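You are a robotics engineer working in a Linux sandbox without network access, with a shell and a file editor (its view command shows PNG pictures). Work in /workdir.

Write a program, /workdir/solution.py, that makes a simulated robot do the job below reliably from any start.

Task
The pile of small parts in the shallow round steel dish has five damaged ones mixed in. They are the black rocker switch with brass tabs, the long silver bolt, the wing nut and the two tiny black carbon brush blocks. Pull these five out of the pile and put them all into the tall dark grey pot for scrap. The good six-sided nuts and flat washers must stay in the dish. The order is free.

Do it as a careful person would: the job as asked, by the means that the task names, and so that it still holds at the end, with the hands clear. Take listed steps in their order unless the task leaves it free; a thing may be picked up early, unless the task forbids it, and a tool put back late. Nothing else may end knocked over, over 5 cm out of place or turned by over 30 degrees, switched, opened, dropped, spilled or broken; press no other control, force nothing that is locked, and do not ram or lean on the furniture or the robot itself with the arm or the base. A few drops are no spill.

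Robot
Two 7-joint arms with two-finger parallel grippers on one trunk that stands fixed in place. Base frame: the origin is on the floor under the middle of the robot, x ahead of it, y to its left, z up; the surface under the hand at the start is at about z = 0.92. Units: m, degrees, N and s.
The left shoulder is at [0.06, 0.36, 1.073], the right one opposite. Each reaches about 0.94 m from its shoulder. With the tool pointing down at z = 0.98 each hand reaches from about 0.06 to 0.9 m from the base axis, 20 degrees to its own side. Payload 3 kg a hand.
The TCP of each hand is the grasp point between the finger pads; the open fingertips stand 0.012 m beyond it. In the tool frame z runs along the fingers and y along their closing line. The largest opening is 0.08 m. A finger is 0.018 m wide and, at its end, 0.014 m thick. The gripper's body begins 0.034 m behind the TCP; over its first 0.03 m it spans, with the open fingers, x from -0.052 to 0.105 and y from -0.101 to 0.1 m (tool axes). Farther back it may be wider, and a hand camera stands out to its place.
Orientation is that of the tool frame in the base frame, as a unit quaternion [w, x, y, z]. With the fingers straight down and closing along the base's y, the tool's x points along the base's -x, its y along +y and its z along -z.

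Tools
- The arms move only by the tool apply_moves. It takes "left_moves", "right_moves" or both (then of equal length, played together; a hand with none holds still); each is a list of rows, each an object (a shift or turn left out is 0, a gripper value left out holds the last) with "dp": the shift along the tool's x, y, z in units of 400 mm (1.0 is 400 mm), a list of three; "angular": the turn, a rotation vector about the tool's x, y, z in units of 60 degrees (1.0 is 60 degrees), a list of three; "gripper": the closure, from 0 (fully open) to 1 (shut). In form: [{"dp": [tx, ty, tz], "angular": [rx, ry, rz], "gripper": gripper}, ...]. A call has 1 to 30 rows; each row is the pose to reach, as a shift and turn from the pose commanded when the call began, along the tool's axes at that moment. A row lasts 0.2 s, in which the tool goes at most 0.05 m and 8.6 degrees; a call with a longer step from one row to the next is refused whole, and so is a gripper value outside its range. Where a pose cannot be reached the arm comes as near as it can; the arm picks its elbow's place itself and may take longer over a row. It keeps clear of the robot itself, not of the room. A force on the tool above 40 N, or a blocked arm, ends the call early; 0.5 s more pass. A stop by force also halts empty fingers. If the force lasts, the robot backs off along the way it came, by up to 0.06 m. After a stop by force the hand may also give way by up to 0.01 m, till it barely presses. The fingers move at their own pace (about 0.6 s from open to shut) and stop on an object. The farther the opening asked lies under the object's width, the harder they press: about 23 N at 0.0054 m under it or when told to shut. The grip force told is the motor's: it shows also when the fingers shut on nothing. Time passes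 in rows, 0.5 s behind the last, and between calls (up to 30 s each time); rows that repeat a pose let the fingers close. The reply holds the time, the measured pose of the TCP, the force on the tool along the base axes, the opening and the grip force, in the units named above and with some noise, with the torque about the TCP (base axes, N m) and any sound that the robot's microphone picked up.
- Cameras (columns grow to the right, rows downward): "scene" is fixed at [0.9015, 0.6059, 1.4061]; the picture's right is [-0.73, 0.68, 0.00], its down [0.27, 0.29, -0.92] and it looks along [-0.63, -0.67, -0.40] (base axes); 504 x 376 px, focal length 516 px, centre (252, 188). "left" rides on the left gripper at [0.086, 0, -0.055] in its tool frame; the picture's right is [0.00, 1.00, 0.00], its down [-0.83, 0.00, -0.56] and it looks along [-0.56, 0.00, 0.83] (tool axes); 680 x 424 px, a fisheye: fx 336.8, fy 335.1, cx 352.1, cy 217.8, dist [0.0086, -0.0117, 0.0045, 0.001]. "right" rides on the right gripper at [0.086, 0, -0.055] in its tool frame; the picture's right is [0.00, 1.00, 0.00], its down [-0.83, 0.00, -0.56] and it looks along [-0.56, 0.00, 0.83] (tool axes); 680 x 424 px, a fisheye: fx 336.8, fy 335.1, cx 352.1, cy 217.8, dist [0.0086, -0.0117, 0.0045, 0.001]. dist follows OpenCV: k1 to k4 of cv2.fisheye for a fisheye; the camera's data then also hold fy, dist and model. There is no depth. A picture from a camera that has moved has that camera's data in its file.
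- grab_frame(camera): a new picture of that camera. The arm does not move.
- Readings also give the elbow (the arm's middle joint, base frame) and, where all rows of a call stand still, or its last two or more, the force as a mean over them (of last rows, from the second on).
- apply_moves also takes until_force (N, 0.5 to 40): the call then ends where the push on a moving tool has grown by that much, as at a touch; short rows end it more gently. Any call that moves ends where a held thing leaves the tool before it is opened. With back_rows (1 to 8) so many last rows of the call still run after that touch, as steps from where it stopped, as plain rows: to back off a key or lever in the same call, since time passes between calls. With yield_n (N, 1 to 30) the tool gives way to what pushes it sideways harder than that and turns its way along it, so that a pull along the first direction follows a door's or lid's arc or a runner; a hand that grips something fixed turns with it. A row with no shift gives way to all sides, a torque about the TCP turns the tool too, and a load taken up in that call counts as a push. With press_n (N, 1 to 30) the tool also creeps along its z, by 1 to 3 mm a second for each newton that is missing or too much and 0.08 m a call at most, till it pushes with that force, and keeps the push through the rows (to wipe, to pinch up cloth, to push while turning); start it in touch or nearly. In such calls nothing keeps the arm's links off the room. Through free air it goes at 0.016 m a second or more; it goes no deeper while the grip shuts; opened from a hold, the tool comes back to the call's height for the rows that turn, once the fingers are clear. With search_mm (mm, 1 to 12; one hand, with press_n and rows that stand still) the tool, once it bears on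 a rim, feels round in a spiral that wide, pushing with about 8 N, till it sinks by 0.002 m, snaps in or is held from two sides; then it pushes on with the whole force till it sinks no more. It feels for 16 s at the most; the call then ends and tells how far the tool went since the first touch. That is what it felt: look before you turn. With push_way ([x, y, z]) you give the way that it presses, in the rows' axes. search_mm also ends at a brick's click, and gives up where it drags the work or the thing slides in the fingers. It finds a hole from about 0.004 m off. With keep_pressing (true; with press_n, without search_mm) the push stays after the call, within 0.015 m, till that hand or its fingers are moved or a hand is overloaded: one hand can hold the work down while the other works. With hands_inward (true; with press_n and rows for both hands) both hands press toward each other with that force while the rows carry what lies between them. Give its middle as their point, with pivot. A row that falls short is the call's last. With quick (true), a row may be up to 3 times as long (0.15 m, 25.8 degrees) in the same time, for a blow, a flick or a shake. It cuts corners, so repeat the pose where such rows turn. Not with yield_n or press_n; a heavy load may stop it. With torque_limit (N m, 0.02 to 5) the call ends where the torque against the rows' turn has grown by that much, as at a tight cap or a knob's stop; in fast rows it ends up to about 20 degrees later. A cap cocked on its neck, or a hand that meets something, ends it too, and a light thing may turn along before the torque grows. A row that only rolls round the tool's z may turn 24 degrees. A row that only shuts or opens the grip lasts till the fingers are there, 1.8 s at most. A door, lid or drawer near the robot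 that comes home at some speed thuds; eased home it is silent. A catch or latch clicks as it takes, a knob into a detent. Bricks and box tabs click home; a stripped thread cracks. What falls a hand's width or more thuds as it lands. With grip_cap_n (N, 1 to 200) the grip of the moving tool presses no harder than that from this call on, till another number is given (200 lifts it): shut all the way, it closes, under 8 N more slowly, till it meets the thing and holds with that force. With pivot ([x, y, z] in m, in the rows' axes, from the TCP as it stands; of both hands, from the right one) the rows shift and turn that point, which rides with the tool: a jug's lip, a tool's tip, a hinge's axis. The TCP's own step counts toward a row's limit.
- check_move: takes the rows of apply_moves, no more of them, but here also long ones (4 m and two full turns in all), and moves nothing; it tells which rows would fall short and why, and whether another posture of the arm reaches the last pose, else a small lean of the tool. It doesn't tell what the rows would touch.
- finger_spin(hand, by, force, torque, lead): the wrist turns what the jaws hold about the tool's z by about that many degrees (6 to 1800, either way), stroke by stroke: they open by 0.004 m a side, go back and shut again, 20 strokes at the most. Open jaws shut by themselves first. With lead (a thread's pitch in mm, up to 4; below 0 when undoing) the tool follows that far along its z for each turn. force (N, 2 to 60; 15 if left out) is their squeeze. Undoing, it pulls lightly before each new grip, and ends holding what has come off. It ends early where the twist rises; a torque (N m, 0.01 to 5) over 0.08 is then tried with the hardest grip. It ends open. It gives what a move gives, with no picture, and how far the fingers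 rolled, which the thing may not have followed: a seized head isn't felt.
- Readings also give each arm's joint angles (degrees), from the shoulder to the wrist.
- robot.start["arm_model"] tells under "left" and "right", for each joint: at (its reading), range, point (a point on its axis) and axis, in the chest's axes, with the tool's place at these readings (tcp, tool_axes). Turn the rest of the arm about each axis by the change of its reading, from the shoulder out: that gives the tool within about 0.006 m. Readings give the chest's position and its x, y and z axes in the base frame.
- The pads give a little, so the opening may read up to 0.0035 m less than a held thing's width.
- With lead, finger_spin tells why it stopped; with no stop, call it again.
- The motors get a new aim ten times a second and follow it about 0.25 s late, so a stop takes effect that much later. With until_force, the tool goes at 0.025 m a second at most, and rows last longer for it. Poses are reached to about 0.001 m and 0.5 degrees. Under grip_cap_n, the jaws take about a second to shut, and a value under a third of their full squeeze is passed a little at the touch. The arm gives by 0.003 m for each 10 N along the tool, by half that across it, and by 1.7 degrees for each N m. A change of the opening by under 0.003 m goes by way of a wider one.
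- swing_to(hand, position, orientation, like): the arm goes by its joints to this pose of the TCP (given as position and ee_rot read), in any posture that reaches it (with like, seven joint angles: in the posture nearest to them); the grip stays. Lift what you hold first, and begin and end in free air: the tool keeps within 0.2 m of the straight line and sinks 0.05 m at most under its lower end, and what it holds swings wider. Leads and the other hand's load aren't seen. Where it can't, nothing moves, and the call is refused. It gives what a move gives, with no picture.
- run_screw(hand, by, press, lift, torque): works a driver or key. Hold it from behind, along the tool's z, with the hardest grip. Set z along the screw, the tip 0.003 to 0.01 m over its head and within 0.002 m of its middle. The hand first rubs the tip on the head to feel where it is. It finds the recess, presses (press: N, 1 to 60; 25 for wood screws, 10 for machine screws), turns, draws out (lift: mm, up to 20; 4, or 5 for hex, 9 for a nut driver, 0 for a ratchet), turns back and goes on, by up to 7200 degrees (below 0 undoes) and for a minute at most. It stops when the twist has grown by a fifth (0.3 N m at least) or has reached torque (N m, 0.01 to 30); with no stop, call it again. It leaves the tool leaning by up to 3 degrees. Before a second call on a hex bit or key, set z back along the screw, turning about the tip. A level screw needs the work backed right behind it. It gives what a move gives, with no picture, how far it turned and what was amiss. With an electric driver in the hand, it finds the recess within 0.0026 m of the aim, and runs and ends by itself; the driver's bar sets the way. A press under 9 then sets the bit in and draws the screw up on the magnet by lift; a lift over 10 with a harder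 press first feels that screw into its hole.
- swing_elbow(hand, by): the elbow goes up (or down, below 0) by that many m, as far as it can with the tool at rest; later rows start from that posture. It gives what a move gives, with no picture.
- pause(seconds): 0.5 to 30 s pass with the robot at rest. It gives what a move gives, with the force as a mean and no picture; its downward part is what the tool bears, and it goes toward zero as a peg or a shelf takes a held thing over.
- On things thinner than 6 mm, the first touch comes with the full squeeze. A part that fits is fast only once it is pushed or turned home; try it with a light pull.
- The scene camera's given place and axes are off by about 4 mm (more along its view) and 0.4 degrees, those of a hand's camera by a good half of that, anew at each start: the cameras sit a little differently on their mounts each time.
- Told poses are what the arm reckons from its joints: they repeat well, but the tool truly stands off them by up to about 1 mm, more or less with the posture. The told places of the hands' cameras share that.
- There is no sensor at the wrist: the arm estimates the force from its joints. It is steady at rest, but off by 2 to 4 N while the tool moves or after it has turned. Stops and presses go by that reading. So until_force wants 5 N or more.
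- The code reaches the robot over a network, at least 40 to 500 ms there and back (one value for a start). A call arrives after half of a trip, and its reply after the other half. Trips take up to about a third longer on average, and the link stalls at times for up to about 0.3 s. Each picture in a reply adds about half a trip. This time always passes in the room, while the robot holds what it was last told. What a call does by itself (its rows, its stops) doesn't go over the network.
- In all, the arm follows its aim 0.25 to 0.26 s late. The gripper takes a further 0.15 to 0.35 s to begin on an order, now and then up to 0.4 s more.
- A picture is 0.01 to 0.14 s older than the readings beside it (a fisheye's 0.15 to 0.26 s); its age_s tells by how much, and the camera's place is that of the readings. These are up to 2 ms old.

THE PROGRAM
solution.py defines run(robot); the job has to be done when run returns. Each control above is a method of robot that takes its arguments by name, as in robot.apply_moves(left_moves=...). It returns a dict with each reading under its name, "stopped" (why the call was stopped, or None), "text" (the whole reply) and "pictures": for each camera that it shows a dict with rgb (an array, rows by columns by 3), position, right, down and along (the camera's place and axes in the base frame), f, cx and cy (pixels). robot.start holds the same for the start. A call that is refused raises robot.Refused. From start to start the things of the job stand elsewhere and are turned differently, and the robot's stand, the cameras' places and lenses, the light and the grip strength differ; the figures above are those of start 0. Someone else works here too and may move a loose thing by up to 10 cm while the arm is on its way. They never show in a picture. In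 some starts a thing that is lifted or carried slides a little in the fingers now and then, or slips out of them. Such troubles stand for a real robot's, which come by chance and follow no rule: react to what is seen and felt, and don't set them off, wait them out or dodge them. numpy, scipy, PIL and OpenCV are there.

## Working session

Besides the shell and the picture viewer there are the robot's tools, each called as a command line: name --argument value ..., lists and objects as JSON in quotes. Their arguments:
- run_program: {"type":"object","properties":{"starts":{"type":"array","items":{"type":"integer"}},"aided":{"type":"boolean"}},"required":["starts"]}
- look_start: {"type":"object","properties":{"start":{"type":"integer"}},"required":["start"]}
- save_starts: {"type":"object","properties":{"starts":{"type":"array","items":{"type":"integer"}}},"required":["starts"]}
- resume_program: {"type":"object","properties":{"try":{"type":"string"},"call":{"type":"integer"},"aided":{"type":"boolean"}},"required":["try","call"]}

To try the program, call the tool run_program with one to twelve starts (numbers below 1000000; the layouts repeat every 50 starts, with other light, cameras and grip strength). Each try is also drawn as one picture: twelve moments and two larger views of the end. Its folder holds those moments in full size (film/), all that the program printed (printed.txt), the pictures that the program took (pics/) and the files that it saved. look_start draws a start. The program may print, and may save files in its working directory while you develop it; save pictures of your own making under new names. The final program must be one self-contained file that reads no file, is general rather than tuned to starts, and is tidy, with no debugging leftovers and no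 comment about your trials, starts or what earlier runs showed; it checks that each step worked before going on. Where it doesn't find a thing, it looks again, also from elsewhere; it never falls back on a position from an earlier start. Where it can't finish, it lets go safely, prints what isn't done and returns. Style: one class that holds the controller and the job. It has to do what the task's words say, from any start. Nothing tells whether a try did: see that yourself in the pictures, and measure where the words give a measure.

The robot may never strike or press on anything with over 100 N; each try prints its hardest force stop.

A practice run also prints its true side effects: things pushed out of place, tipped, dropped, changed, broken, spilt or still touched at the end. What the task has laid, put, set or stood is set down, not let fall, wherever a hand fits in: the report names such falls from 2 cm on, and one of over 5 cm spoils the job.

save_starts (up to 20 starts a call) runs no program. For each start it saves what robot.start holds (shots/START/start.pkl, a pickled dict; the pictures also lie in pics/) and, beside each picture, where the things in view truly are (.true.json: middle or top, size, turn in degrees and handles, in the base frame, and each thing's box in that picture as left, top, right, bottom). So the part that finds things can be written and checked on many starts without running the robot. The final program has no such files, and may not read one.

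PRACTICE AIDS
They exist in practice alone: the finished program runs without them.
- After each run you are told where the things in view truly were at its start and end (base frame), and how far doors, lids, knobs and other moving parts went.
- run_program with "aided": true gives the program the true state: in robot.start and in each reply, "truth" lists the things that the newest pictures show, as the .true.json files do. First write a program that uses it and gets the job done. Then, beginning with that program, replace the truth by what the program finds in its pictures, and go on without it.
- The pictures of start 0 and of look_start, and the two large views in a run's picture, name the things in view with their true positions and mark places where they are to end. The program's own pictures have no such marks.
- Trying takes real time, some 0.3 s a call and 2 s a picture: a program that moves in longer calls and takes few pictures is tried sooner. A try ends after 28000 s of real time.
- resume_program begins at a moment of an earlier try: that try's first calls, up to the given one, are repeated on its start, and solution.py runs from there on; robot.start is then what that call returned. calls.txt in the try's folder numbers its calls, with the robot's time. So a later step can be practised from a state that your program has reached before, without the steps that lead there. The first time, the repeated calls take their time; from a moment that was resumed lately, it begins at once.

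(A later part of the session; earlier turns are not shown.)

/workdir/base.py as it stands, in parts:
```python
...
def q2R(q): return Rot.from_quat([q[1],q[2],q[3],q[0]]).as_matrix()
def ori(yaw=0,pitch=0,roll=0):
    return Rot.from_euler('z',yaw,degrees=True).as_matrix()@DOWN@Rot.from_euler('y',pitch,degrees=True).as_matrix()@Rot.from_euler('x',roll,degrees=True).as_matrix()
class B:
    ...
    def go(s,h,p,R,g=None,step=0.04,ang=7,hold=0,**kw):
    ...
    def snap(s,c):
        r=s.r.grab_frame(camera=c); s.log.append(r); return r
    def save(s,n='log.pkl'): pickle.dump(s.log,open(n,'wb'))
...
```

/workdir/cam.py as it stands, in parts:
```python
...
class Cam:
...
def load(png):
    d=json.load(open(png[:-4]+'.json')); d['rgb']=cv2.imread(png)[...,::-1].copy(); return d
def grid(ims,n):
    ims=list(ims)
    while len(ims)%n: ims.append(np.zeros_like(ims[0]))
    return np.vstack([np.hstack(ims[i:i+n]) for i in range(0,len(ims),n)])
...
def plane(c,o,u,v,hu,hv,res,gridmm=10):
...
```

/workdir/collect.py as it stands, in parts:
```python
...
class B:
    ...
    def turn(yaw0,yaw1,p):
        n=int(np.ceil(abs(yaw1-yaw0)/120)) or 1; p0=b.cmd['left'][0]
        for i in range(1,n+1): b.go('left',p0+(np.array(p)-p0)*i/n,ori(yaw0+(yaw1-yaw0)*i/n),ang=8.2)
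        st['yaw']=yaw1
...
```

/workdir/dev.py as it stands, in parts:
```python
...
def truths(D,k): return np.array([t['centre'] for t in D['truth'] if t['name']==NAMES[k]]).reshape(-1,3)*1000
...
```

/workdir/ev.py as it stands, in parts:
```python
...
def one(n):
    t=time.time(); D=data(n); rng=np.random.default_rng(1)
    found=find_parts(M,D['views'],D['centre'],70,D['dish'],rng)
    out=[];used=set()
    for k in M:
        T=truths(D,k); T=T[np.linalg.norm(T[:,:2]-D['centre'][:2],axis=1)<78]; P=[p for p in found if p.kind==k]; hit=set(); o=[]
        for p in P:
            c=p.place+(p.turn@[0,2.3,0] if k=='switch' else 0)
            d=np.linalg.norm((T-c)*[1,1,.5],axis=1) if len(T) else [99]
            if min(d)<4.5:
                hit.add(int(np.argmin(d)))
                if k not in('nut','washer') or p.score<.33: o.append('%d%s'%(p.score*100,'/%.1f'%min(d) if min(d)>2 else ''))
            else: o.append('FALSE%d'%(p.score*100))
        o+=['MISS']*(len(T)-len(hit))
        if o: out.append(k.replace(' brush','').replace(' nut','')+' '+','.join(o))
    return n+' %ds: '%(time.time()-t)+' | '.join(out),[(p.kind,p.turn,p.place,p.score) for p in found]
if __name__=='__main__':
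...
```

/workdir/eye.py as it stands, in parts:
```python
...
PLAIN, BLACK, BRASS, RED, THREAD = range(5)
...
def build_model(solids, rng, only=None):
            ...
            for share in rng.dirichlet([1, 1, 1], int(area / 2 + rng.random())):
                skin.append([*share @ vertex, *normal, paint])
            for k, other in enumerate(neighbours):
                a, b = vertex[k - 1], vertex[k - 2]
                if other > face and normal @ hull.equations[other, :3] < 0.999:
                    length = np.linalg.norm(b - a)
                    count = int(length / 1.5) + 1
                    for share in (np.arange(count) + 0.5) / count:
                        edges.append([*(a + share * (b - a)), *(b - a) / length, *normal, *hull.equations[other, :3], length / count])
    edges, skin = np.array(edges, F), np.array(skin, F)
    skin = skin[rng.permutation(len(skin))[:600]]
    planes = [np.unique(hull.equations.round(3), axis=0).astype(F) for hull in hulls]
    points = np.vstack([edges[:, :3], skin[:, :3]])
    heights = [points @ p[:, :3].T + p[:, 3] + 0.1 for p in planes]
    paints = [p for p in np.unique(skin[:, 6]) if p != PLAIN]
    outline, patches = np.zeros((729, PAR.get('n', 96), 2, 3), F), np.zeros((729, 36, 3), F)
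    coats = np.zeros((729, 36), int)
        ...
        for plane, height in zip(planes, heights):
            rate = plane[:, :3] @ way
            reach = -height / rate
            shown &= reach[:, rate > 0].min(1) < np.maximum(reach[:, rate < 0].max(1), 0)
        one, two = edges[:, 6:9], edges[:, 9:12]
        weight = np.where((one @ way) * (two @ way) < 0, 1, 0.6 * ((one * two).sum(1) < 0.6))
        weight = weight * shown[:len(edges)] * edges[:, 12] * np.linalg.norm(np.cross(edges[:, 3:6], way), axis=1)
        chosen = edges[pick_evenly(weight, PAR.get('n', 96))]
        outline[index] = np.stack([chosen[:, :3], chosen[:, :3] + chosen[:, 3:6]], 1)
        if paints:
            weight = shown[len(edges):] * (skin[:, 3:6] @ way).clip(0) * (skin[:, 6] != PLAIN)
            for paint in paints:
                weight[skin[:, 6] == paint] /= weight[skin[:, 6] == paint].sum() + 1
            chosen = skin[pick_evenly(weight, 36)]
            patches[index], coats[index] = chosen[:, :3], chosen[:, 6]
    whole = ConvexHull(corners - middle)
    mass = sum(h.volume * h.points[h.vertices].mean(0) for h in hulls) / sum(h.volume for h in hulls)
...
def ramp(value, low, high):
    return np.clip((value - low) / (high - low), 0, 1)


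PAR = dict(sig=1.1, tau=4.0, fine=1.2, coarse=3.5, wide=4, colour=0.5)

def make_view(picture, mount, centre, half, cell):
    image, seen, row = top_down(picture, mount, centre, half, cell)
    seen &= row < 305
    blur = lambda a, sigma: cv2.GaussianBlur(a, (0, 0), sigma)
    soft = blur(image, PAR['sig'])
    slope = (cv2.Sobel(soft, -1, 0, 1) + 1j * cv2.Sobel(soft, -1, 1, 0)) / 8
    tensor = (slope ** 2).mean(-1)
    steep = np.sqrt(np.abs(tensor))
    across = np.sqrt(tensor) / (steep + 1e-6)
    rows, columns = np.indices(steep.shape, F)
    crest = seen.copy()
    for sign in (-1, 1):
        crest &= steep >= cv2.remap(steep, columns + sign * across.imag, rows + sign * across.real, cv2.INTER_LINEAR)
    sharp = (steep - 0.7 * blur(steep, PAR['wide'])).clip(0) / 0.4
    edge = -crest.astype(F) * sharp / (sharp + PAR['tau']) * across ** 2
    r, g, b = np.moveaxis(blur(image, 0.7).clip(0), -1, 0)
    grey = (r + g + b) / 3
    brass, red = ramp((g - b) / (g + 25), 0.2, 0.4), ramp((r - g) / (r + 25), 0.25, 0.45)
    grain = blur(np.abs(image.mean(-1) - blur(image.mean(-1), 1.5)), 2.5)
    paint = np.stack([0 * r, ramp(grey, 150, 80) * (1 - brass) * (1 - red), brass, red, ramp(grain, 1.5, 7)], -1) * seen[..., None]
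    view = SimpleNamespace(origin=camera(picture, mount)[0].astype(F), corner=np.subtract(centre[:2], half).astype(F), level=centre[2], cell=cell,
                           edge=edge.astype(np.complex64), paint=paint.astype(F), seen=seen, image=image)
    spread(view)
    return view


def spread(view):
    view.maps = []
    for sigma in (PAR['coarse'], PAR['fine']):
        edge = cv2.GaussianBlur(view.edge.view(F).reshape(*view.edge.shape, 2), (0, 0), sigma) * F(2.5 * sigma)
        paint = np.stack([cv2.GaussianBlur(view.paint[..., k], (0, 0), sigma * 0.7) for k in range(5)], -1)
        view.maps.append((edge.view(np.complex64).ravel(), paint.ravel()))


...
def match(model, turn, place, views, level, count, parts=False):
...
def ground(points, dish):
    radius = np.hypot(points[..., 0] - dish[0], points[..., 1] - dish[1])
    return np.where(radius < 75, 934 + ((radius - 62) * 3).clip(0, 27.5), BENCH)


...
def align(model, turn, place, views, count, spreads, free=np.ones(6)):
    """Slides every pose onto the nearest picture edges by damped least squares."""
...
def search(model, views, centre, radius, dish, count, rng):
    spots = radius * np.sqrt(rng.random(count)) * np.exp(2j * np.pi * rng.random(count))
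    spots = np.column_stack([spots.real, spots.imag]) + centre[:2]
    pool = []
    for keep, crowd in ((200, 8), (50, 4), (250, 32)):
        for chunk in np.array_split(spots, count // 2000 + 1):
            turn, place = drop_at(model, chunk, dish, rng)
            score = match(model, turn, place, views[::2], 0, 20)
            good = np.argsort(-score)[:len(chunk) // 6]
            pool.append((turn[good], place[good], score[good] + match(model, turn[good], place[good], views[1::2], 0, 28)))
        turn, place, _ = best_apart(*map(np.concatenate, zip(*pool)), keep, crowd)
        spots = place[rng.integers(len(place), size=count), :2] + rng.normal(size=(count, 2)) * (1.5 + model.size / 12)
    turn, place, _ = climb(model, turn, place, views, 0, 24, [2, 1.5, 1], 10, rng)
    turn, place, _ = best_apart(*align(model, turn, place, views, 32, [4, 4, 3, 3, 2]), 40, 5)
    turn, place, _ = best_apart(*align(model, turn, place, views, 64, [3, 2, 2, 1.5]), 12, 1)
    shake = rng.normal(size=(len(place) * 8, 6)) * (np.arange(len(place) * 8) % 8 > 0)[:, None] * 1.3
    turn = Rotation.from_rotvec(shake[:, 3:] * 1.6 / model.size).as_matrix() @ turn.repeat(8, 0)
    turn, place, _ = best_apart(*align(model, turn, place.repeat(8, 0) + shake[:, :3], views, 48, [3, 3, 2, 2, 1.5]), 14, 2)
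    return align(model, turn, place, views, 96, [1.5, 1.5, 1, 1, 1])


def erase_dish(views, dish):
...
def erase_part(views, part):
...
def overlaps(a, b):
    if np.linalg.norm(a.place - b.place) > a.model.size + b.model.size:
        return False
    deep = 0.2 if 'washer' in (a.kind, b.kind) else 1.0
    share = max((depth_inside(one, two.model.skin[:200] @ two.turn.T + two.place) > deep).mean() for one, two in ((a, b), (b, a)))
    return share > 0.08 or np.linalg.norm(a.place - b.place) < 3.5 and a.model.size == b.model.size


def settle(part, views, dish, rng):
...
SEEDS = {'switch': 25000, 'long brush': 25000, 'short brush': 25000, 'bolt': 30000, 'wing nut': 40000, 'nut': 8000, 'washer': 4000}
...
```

View /workdir/v/a.png

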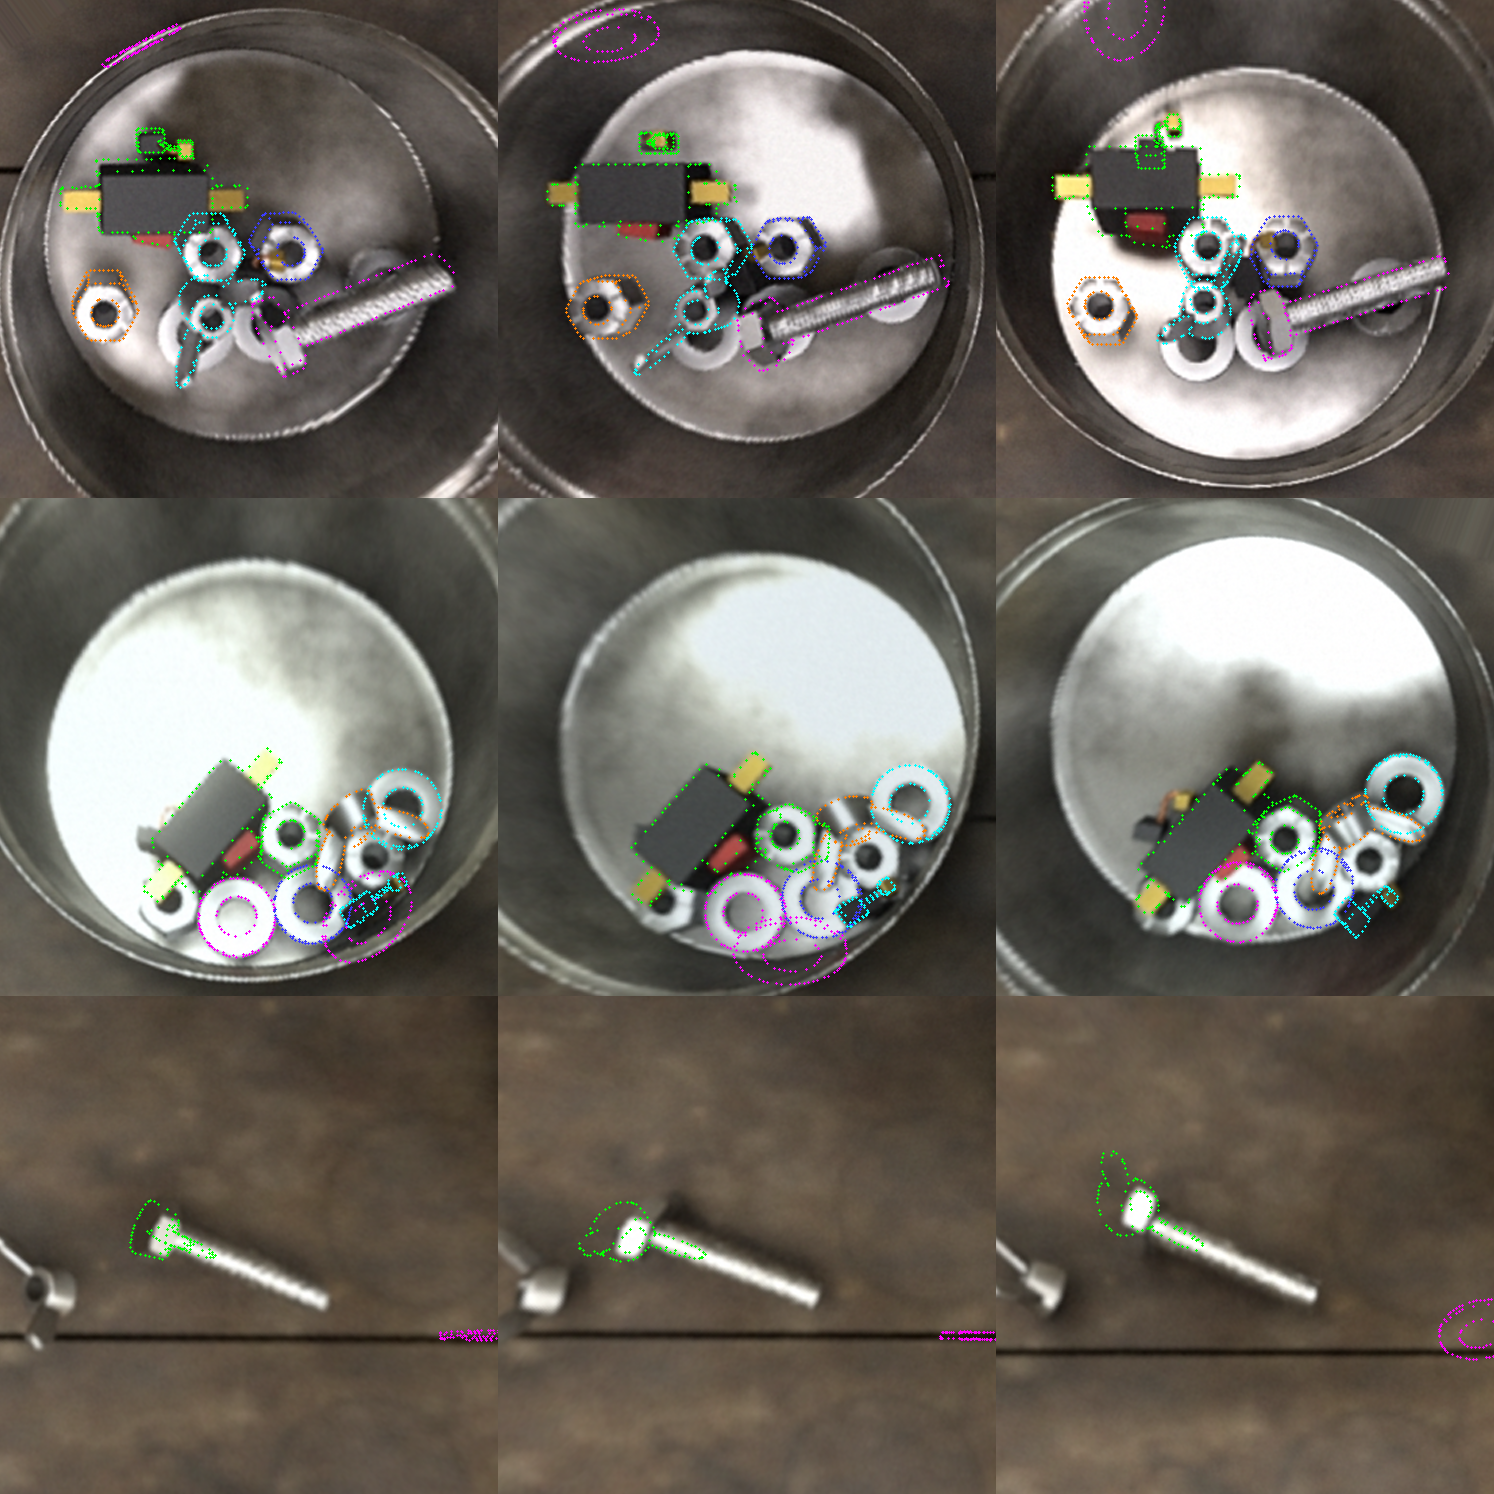

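```bash
cd /workdir; python3 - <<'E'
s=open('eye.py').read()
s=s.replace("*hull.equations[other, :3], length / count])","*hull.equations[other, :3], length / count, paint])")
s=s.replace("        outline[index] = np.stack(","        chosen[::2, :2] *= np.where((chosen[::2, 13:] == THREAD) & (np.abs(chosen[::2, 5:6]) > 0.9), PAR['glint'], 1)\n        outline[index] = np.stack(")
s=s.replace("PAR = dict(","PAR = dict(glint=0.55, ")
s=s.replace("    brass, red = ramp((g - b) / (g + 25), 0.2, 0.4), ramp((r - g) / (r + 25), 0.25, 0.45)\n","""    yellow = (g - b) / (g + 25)
    backdrop = cv2.medianBlur((yellow * 200 + 100).clip(0, 255).astype(np.uint8), 51) / 200 - 0.5
    brass, red = ramp(yellow - backdrop, 0.1, 0.28), ramp((r - g) / (r + 25), 0.25, 0.45)
""")
s=s.replace("    return align(model, turn, place, views, 96, [1.5, 1.5, 1, 1, 1])\n","""    turn, place, score = align(model, turn, place, views, 96, [1.5, 1.5, 1, 1, 1])
    return turn, place, score


def implausible(part, dish):
    feet = part.model.feet @ part.turn.T + part.place
    gap = (feet[:, 2] - np.minimum(ground(feet, dish), ground(part.place, dish) + 4)).min()
    doubt = 0.03 * max(0, -gap - 2) + 0.012 * max(0, gap - 3)
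    if part.kind in ('nut', 'washer'):
        doubt += 0.008 * max(0, feet[:, 2].max() - min(ground(part.place, dish), 934) - 10)
    return doubt
""")
a=s.index('SEEDS =')
s=s[:a]+'''SEEDS = {'switch': 25000, 'brush': 25000, 'bolt': 30000, 'wing nut': 40000, 'nut': 8000, 'washer': 4000}
SURE = {'switch': 0.2, 'brush': 0.24, 'bolt': 0.26, 'wing nut': 0.3, 'nut': 0.38, 'washer': 0.38}
LEAST = {'switch': 0.1, 'brush': 0.08, 'bolt': 0.13, 'wing nut': 0.16, 'nut': 0.24, 'washer': 0.22}
COUNT = {'switch': 1, 'brush': 2, 'bolt': 1, 'wing nut': 1, 'nut': 99, 'washer': 99}


def find_parts(models, views, centre, radius, dish, rng, log=None):
    erase_dish(views, dish)
    found = []
    wanted = lambda kind: sum(part.kind == kind for part in found) < COUNT[kind]
    for bar in (SURE, LEAST):
        pool = []
        for name, model in models.items():
            kind = 'brush' if 'brush' in name else name
            if wanted(kind):
                pool += [SimpleNamespace(kind=kind, name=name, model=model, turn=t, place=p, score=s)
                         for t, p, s in zip(*search(model, views, centre, radius, dish, SEEDS[kind], rng))]
        for c in pool:
            c.doubt = implausible(c, dish)
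        while True:
            pool = [c for c in pool if c.score - c.doubt > bar[c.kind] and wanted(c.kind) and not any(overlaps(c, part) for part in found)]
            if not pool:
                break
            best = max(pool, key=lambda c: c.score - c.doubt - SURE[c.kind] + (c.kind == 'switch'))
            settle(best, views, dish, rng)
            best.score -= best.doubt
            found.append(best)
            erase_part(views, best)
            for view in views:
                spread(view)
            pool.remove(best)
            for c in pool:
                c.score = match(c.model, c.turn[None], c.place[None], views, 1, 96)[0]
    return found
'''
s=s.replace("pool.remove(best)","pool = [c for c in pool if c is not best]").replace("a.model.size == b.model.size","a.kind == b.kind")
open('eye.py','w').write(s)
s=open('ev.py').read()
s=s.replace("for k in M:\n        T=truths(D,k);","for k in COUNT:\n        T=truths(D,k) if k!='brush' else np.vstack([truths(D,'long brush'),truths(D,'short brush')]);").replace("[(p.kind,p.turn","[(p.name,p.turn").replace("k.replace(' brush','')","k")
open('ev.py','w').write(s)
E
export OMP_NUM_THREADS=1 OPENBLAS_NUM_THREADS=1; time python3 ev.py '012*s0' '012*s2' '012*s4' '013*4' '009_8_[135]*' '009_12_1*'
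```

```text
009_12_1odd 10s: switch 37 | brush 30
009_8_1odd 9s: switch 34 | brush 18,16 | bolt 14 | wing 31
009_8_3odd 10s: switch 32 | brush 23,MISS | wing 27 | nut 27,MISS,MISS
009_8_5odd 11s: brush 23,13
012_13_0s0 10s: switch 43 | brush 35,24 | bolt 35 | wing 44
012_13_2s2 9s: switch 43 | brush 44,26 | bolt 43 | wing 42
012_13_4s4 11s: switch 40 | brush 41,21 | bolt 42 | wing 39
012_14_0s0 10s: switch 28 | brush 28,24/2.0 | bolt 29/2.8 | wing 38/2.0
012_14_2s2 10s: switch 25/2.1 | brush 21,MISS | bolt 32 | wing 31 | nut 25 | washer MISS,MISS,MISS
012_14_4s4 11s: switch 33/2.2 | brush 15,MISS | bolt 35 | wing 32 | nut MISS | washer MISS,MISS
012_15_0s0 10s: switch 42 | brush 37,26 | bolt 31/2.2 | wing 42
012_15_2s2 9s: switch 45 | brush 42,28 | bolt 33/2.5 | wing 32
012_15_4s4 10s: switch 46 | brush 42,MISS | bolt 33/2.6 | wing 34
012_16_0s0 10s: switch 47 | brush 40,27 | bolt 41 | wing 47
012_16_2s2 11s: switch 46 | brush 30,19 | bolt 40 | wing 26
012_16_4s4 13s: switch 45 | brush 27,21 | bolt 40 | wing 26
012_17_0s0 10s: switch 45 | brush 38,28 | bolt 36 | wing 43
012_17_2s2 12s: switch 33 | brush 29,11 | bolt 36 | wing 26
012_17_4s4 13s: switch 30 | brush 30,16 | bolt 34 | wing 31
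012_18_0s0 9s: switch 35 | brush 33,26 | bolt 32/2.5 | wing 42
012_18_2s2 11s: switch 34 | brush 36,16 | bolt 30 | wing 37 | washer MISS
012_18_4s4 10s: switch 37 | brush 36,31 | bolt 36 | wing 31 | washer MISS
013_19_2bench4 13s: bolt 13 | wing 22
013_21_2bench4 12s: switch 26 | brush 37/2.3 | bolt FALSE18 | wing 36 | washer FALSE31
013_22_2bench4 12s: brush 31 | bolt 27/2.1 | wing 42
real	2m25.753s
user	4m34.125s
sys	0m1.091s
```

```bash
cd /workdir; cat base.py > solution.py; cat >> solution.py <<'E'
def run(robot):
    b=B(robot)
    b.go('right',[0.42,-0.22,1.08],ori(90)); b.go('right',[0.42,-0.20,1.08],ori(90,-50),hold=2)
    for y in (0,-90):
        b.go('left',[0.42,0.12,1.12],ori(y),g=0.8,hold=3); r=b.snap('right'); r['state']={k:v for k,v in b.last.items() if k not in('truth','pictures')}
    b.save()
E
```

```text
(no output)
```

run_program --starts '[18]' --aided true

```text
start 18: the program ran to its end; ended at 12 s after 6 calls; force stops 0; side effects: none; picture: runs/015_start18/film.png
truly, at the start (base frame, m): spare switch middle [0.452, -0.08, 0.941], turned 90.0 degrees; steel quench pot middle [0.621, 0.252, 0.968], turned 178.0 degrees; bolt middle [0.519, -0.048, 0.943], turned 88.0 degrees; worn carbon brush middle [0.436, -0.076, 0.941], turned 91.0 degrees; used carbon brush middle [0.442, -0.017, 0.942], turned 90.0 degrees; wing nut middle [0.422, -0.05, 0.944], turned 90.0 degrees; nut middle [0.488, -0.095, 0.938], turned 90.0 degrees; spare switch rocker middle [0.463, -0.08, 0.941], turned to -10.0 degrees (shut -10.0, open 10.0); nut middle [0.469, -0.062, 0.938], turned 90.0 degrees; washer middle [0.5, -0.064, 0.935], turned 90.0 degrees; steel parts dish middle [0.47, -0.05, 0.941], turned 90.0 degrees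; nut middle [0.469, -0.038, 0.938], turned 90.0 degrees; washer middle [0.5, -0.036, 0.935], turned 90.0 degrees; dusting brush middle [0.61, -0.41, 0.928], turned 98.0 degrees; washer middle [0.482, -0.006, 0.935], turned 90.0 degrees; flat screwdriver middle [0.709, -0.183, 0.93], turned -70.0 degrees
truly, at the end (base frame, m): spare switch middle [0.452, -0.08, 0.941], turned 90.0 degrees; steel quench pot middle [0.621, 0.252, 0.968], turned 178.0 degrees; bolt middle [0.519, -0.048, 0.943], turned 88.0 degrees; worn carbon brush middle [0.436, -0.076, 0.941], turned 91.0 degrees; used carbon brush middle [0.442, -0.017, 0.942], turned 90.0 degrees; wing nut middle [0.422, -0.05, 0.944], turned 90.0 degrees; spare switch rocker middle [0.463, -0.08, 0.941], turned to -10.0 degrees (shut -10.0, open 10.0); nut middle [0.488, -0.095, 0.938], turned 90.0 degrees; nut middle [0.469, -0.062, 0.938], turned 90.0 degrees; washer middle [0.5, -0.064, 0.935], turned 90.0 degrees; steel parts dish middle [0.47, -0.05, 0.941], turned 90.0 degrees; nut middle [0.469, -0.038, 0.938], turned 90.0 degrees; washer middle [0.482, -0.006, 0.935], turned 90.0 degrees; washer middle [0.5, -0.036, 0.935], turned 90.0 degrees; dusting brush middle [0.61, -0.41, 0.928], turned 98.0 degrees; pin spanner middle [0.681, 0.093, 0.924], turned 96.0 degrees
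truly, parts that move: spare switch rocker turns from -10 (shut) to 10 (open) degrees: -10 at the start, -10 to -10 on the way, -10 at the end
```

```bash
cd /workdir; cat > /tmp/a.py <<'E'
import sys; sys.path.insert(0,'/workdir')
from cam import *
L=pickle.load(open(sorted(glob.glob('runs/*_start18/log.pkl'))[-1],'rb')); ims=[]
for r in L:
    c=Cam(r['pictures']['right']); p=np.array(r['state']['left_position'])
    ims.append(plane(c,p+[0,0,0.05],[1,0,0],[0,0,-1],0.125,0.08,0.0004))
ims.append(plane(c,p+[0,0.08,0.05],[1,0,0],[0,0,-1],0.125,0.08,0.0004)); ims.append(plane(c,p+[0,-0.05,0.05],[1,0,0],[0,0,-1],0.125,0.08,0.0004))
save('v/a.png',grid(ims,2))
E
python3 /tmp/a.py
```

```text
(no output)
```

View /workdir/v/a.png

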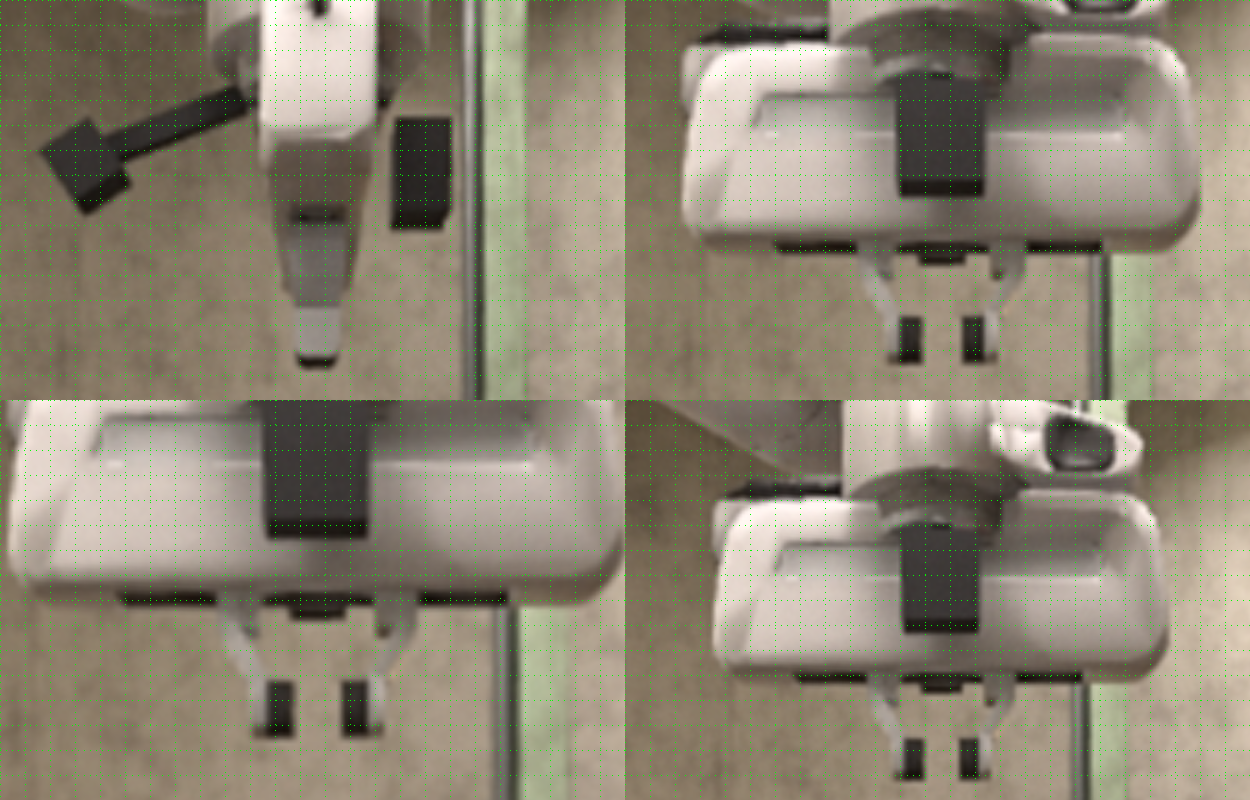

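```bash
cd /workdir; cat base.py > solution.py; cat >> solution.py <<'E'
def run(robot):
    np.set_printoptions(suppress=True,precision=2,linewidth=200)
    b=B(robot); b.go('right',[0.3,-0.42,1.28],ori(0))
    def go(p,R,**k):
        r=b.go('left',p,R,**k); b.cmd['left']=(np.array(p,float),R); return (np.array(r['left_position'])-p)*1000
    def rest(p,n=6):
        rs=[robot.pause(seconds=0.5) for _ in range(n)]
        e=np.array([(np.array(r['left_position'])-p)*1000 for r in rs]); a=np.array([Rot.from_matrix(b.cmd['left'][1].T@q2R(r['left_ee_rot'])).as_rotvec(degrees=True) for r in rs])
        return 'mean %s sd %s ang %s sd %s'%(e.mean(0),e.std(0),a.mean(0),a.std(0))
    for p,y,st in (([.47,-.05,1.04],0,.04),([.47,-.05,1.04],-200,.04),([.45,-.06,1.04],-90,.04),([.45,-.06,.997],-90,.04),([.45,-.06,.975],-90,.0025),([.452,-.06,.975],-90,.0025),([.45,.15,1.06],-60,.04),([.45,-.06,1.04],-90,.04),([.45,-.06,.975],-90,.004)):
        if y==-200: go(p,ori(-100))
        print(go(p,ori(y),step=st,g=.8),rest(p))
    cams=[robot.grab_frame(camera='left')['pictures']['left'] for _ in range(3)]
    print([c['position'] for c in cams],[c['right'] for c in cams])
    print(b.last['text'][:1500])
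E
```

```text
(no output)
```

run_program --starts '[18]'

```text
start 18: the program ran to its end; ended at 84 s after 68 calls; force stops 0; side effects: none; picture: runs/016_start18/film.png
truly, at the start (base frame, m): spare switch middle [0.452, -0.08, 0.941], turned 90.0 degrees; steel quench pot middle [0.621, 0.252, 0.968], turned 178.0 degrees; bolt middle [0.519, -0.048, 0.943], turned 88.0 degrees; worn carbon brush middle [0.436, -0.076, 0.941], turned 91.0 degrees; used carbon brush middle [0.442, -0.017, 0.942], turned 90.0 degrees; wing nut middle [0.422, -0.05, 0.944], turned 90.0 degrees; nut middle [0.488, -0.095, 0.938], turned 90.0 degrees; spare switch rocker middle [0.463, -0.08, 0.941], turned to -10.0 degrees (shut -10.0, open 10.0); nut middle [0.469, -0.062, 0.938], turned 90.0 degrees; washer middle [0.5, -0.064, 0.935], turned 90.0 degrees; steel parts dish middle [0.47, -0.05, 0.941], turned 90.0 degrees; nut middle [0.469, -0.038, 0.938], turned 90.0 degrees; washer middle [0.5, -0.036, 0.935], turned 90.0 degrees; dusting brush middle [0.61, -0.41, 0.928], turned 98.0 degrees; washer middle [0.482, -0.006, 0.935], turned 90.0 degrees; flat screwdriver middle [0.709, -0.183, 0.93], turned -70.0 degrees
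truly, at the end (base frame, m): spare switch middle [0.452, -0.08, 0.941], turned 90.0 degrees; steel quench pot middle [0.621, 0.252, 0.968], turned 178.0 degrees; bolt middle [0.519, -0.048, 0.943], turned 88.0 degrees; worn carbon brush middle [0.436, -0.076, 0.941], turned 91.0 degrees; used carbon brush middle [0.442, -0.017, 0.942], turned 90.0 degrees; wing nut middle [0.422, -0.05, 0.944], turned 90.0 degrees; spare switch rocker middle [0.463, -0.08, 0.941], turned to -10.0 degrees (shut -10.0, open 10.0); nut middle [0.469, -0.062, 0.938], turned 90.0 degrees; nut middle [0.469, -0.038, 0.938], turned 90.0 degrees; steel parts dish middle [0.47, -0.05, 0.941], turned 90.0 degrees; nut middle [0.488, -0.095, 0.938], turned 90.0 degrees; washer middle [0.5, -0.064, 0.935], turned 90.0 degrees; washer middle [0.5, -0.036, 0.935], turned 90.0 degrees; washer middle [0.482, -0.006, 0.935], turned 90.0 degrees; pin spanner middle [0.681, 0.093, 0.924], turned 96.0 degrees; brush box flap middle [0.75, -0.075, 0.936], turned to -0.0 degrees (shut 0.0, open 130.0)
truly, parts that move: spare switch rocker turns from -10 (shut) to 10 (open) degrees: -10 at the start, -10 to -10 on the way, -10 at the end; middle right small parts cabinet drawer slides from 0 (shut) to 125 (open) mm: 0 at the start, 0 to 0 on the way, 0 at the end; bottom right small parts cabinet drawer slides from 0 (shut) to 125 (open) mm: 0 at the start, 0 to 0 on the way, 0 at the end; middle middle small parts cabinet drawer slides from 0 (shut) to 125 (open) mm: 0 at the start, 0 to 0 on the way, 0 at the end; brush box flap turns from 0 (shut) to 130 (open) degrees: -0 at the start, -0 to -0 on the way, -0 at the end
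[ 0.  -0.8  0.5] mean [-0.2  -0.02  0.3 ] sd [0.   0.04 0.  ] ang [-0.11  0.23 -0.23] sd [0. 0. 0.]
[ 0.2 -0.7  0.5] mean [ 0.13 -0.75  0.5 ] sd [0.05 0.05 0.  ] ang [-0.02 -0.11  0.15] sd [0. 0. 0.]
[-0.2 -0.6  0.5] mean [ 0.  -0.5  0.4] sd [0. 0. 0.] ang [0.08 0.08 0.16] sd [0. 0. 0.]
[-0.7  0.2  0.2] mean [-0.5  0.3  0.3] sd [0. 0. 0.] ang [0.08 0.08 0.16] sd [0. 0. 0.]
[ 0.2 -0.6  0.3] mean [ 0.2  -0.6   0.38] sd [0.   0.   0.04] ang [0.08 0.08 0.16] sd [0. 0. 0.]
[ 0.1 -0.9  0.4] mean [ 0.   -0.92  0.5 ] sd [0.   0.04 0.  ] ang [0.08 0.08 0.16] sd [0. 0. 0.]
[ 0.4  0.3 -0.3] mean [ 0.2   0.3  -0.12] sd [0.   0.   0.04] ang [0. 0. 0.] sd [0. 0. 0.]
[-0.3 -0.3  0.5] mean [-0.2  -0.3   0.08] sd [0.   0.   0.04] ang [-0.24  0.08 -0.16] sd [0. 0. 0.]
[ 0.  -0.7  0. ] mean [ 0.1 -0.7  0.2] sd [0. 0. 0.] ang [-0.24  0.08 -0.16] sd [0. 0. 0.]
[array([0.45, 0.02, 1.03]), array([0.45, 0.02, 1.03]), array([0.45, 0.02, 1.03])] [array([1., 0., 0.]), array([1., 0., 0.]), array([1., 0., 0.])]
clock: 77.8
left_position: [0.45, -0.0607, 0.975]
left_ee_rot: [0.001, 0.706, 0.708, 0.002]
left_ft_force: [-1.3, 1.1, 3.9]
left_torque: [0.05, -0.15, -0.19]
left_opening: 0.0157
left_grip_force: 0.1
left_joint angles: [22.8, 11.8, 25.2, 119.7, -6.8, 49.8, -38.0]
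left_elbow: [0.173, 0.274, 1.3669]
right_position: [0.2994, -0.4197, 1.28]
right_ee_rot: [0.0, -0.001, 1.0, 0.0]
right_ft_force: [0.1, -0.9, 1.1]
right_torque: [0.07, 0.09, 0.01]
right_opening: 0.08
right_grip_force: 0.0
right_joint angles: [0.5, -53.4, -7.2, 131.2, -5.9, 102.0, -5.2]
right_elbow: [-0.1448, -0.3722, 1.327]
left joints allow a turn about the tool's z of: [200.0, -160.0]
chest position: [-0.0001, 0.0001, 1.073]
chest axes: [[1.0, 0.0, 0.0], [0.0, 1.0, 0.0], [0.0, 0.0, 1.0]]
```

```bash
cd /workdir; cut -c1-260 runs/016_start18/printed.txt | head -12
```

```text
[ 0.  -0.8  0.5] mean [-0.2  -0.02  0.3 ] sd [0.   0.04 0.  ] ang [-0.11  0.23 -0.23] sd [0. 0. 0.]
[ 0.2 -0.7  0.5] mean [ 0.13 -0.75  0.5 ] sd [0.05 0.05 0.  ] ang [-0.02 -0.11  0.15] sd [0. 0. 0.]
[-0.2 -0.6  0.5] mean [ 0.  -0.5  0.4] sd [0. 0. 0.] ang [0.08 0.08 0.16] sd [0. 0. 0.]
[-0.7  0.2  0.2] mean [-0.5  0.3  0.3] sd [0. 0. 0.] ang [0.08 0.08 0.16] sd [0. 0. 0.]
[ 0.2 -0.6  0.3] mean [ 0.2  -0.6   0.38] sd [0.   0.   0.04] ang [0.08 0.08 0.16] sd [0. 0. 0.]
[ 0.1 -0.9  0.4] mean [ 0.   -0.92  0.5 ] sd [0.   0.04 0.  ] ang [0.08 0.08 0.16] sd [0. 0. 0.]
[ 0.4  0.3 -0.3] mean [ 0.2   0.3  -0.12] sd [0.   0.   0.04] ang [0. 0. 0.] sd [0. 0. 0.]
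[-0.3 -0.3  0.5] mean [-0.2  -0.3   0.08] sd [0.   0.   0.04] ang [-0.24  0.08 -0.16] sd [0. 0. 0.]
[ 0.  -0.7  0. ] mean [ 0.1 -0.7  0.2] sd [0. 0. 0.] ang [-0.24  0.08 -0.16] sd [0. 0. 0.]
[array([0.45, 0.02, 1.03]), array([0.45, 0.02, 1.03]), array([0.45, 0.02, 1.03])] [array([1., 0., 0.]), array([1., 0., 0.]), array([1., 0., 0.])]
clock: 77.8
left_position: [0.45, -0.0607, 0.975]
```

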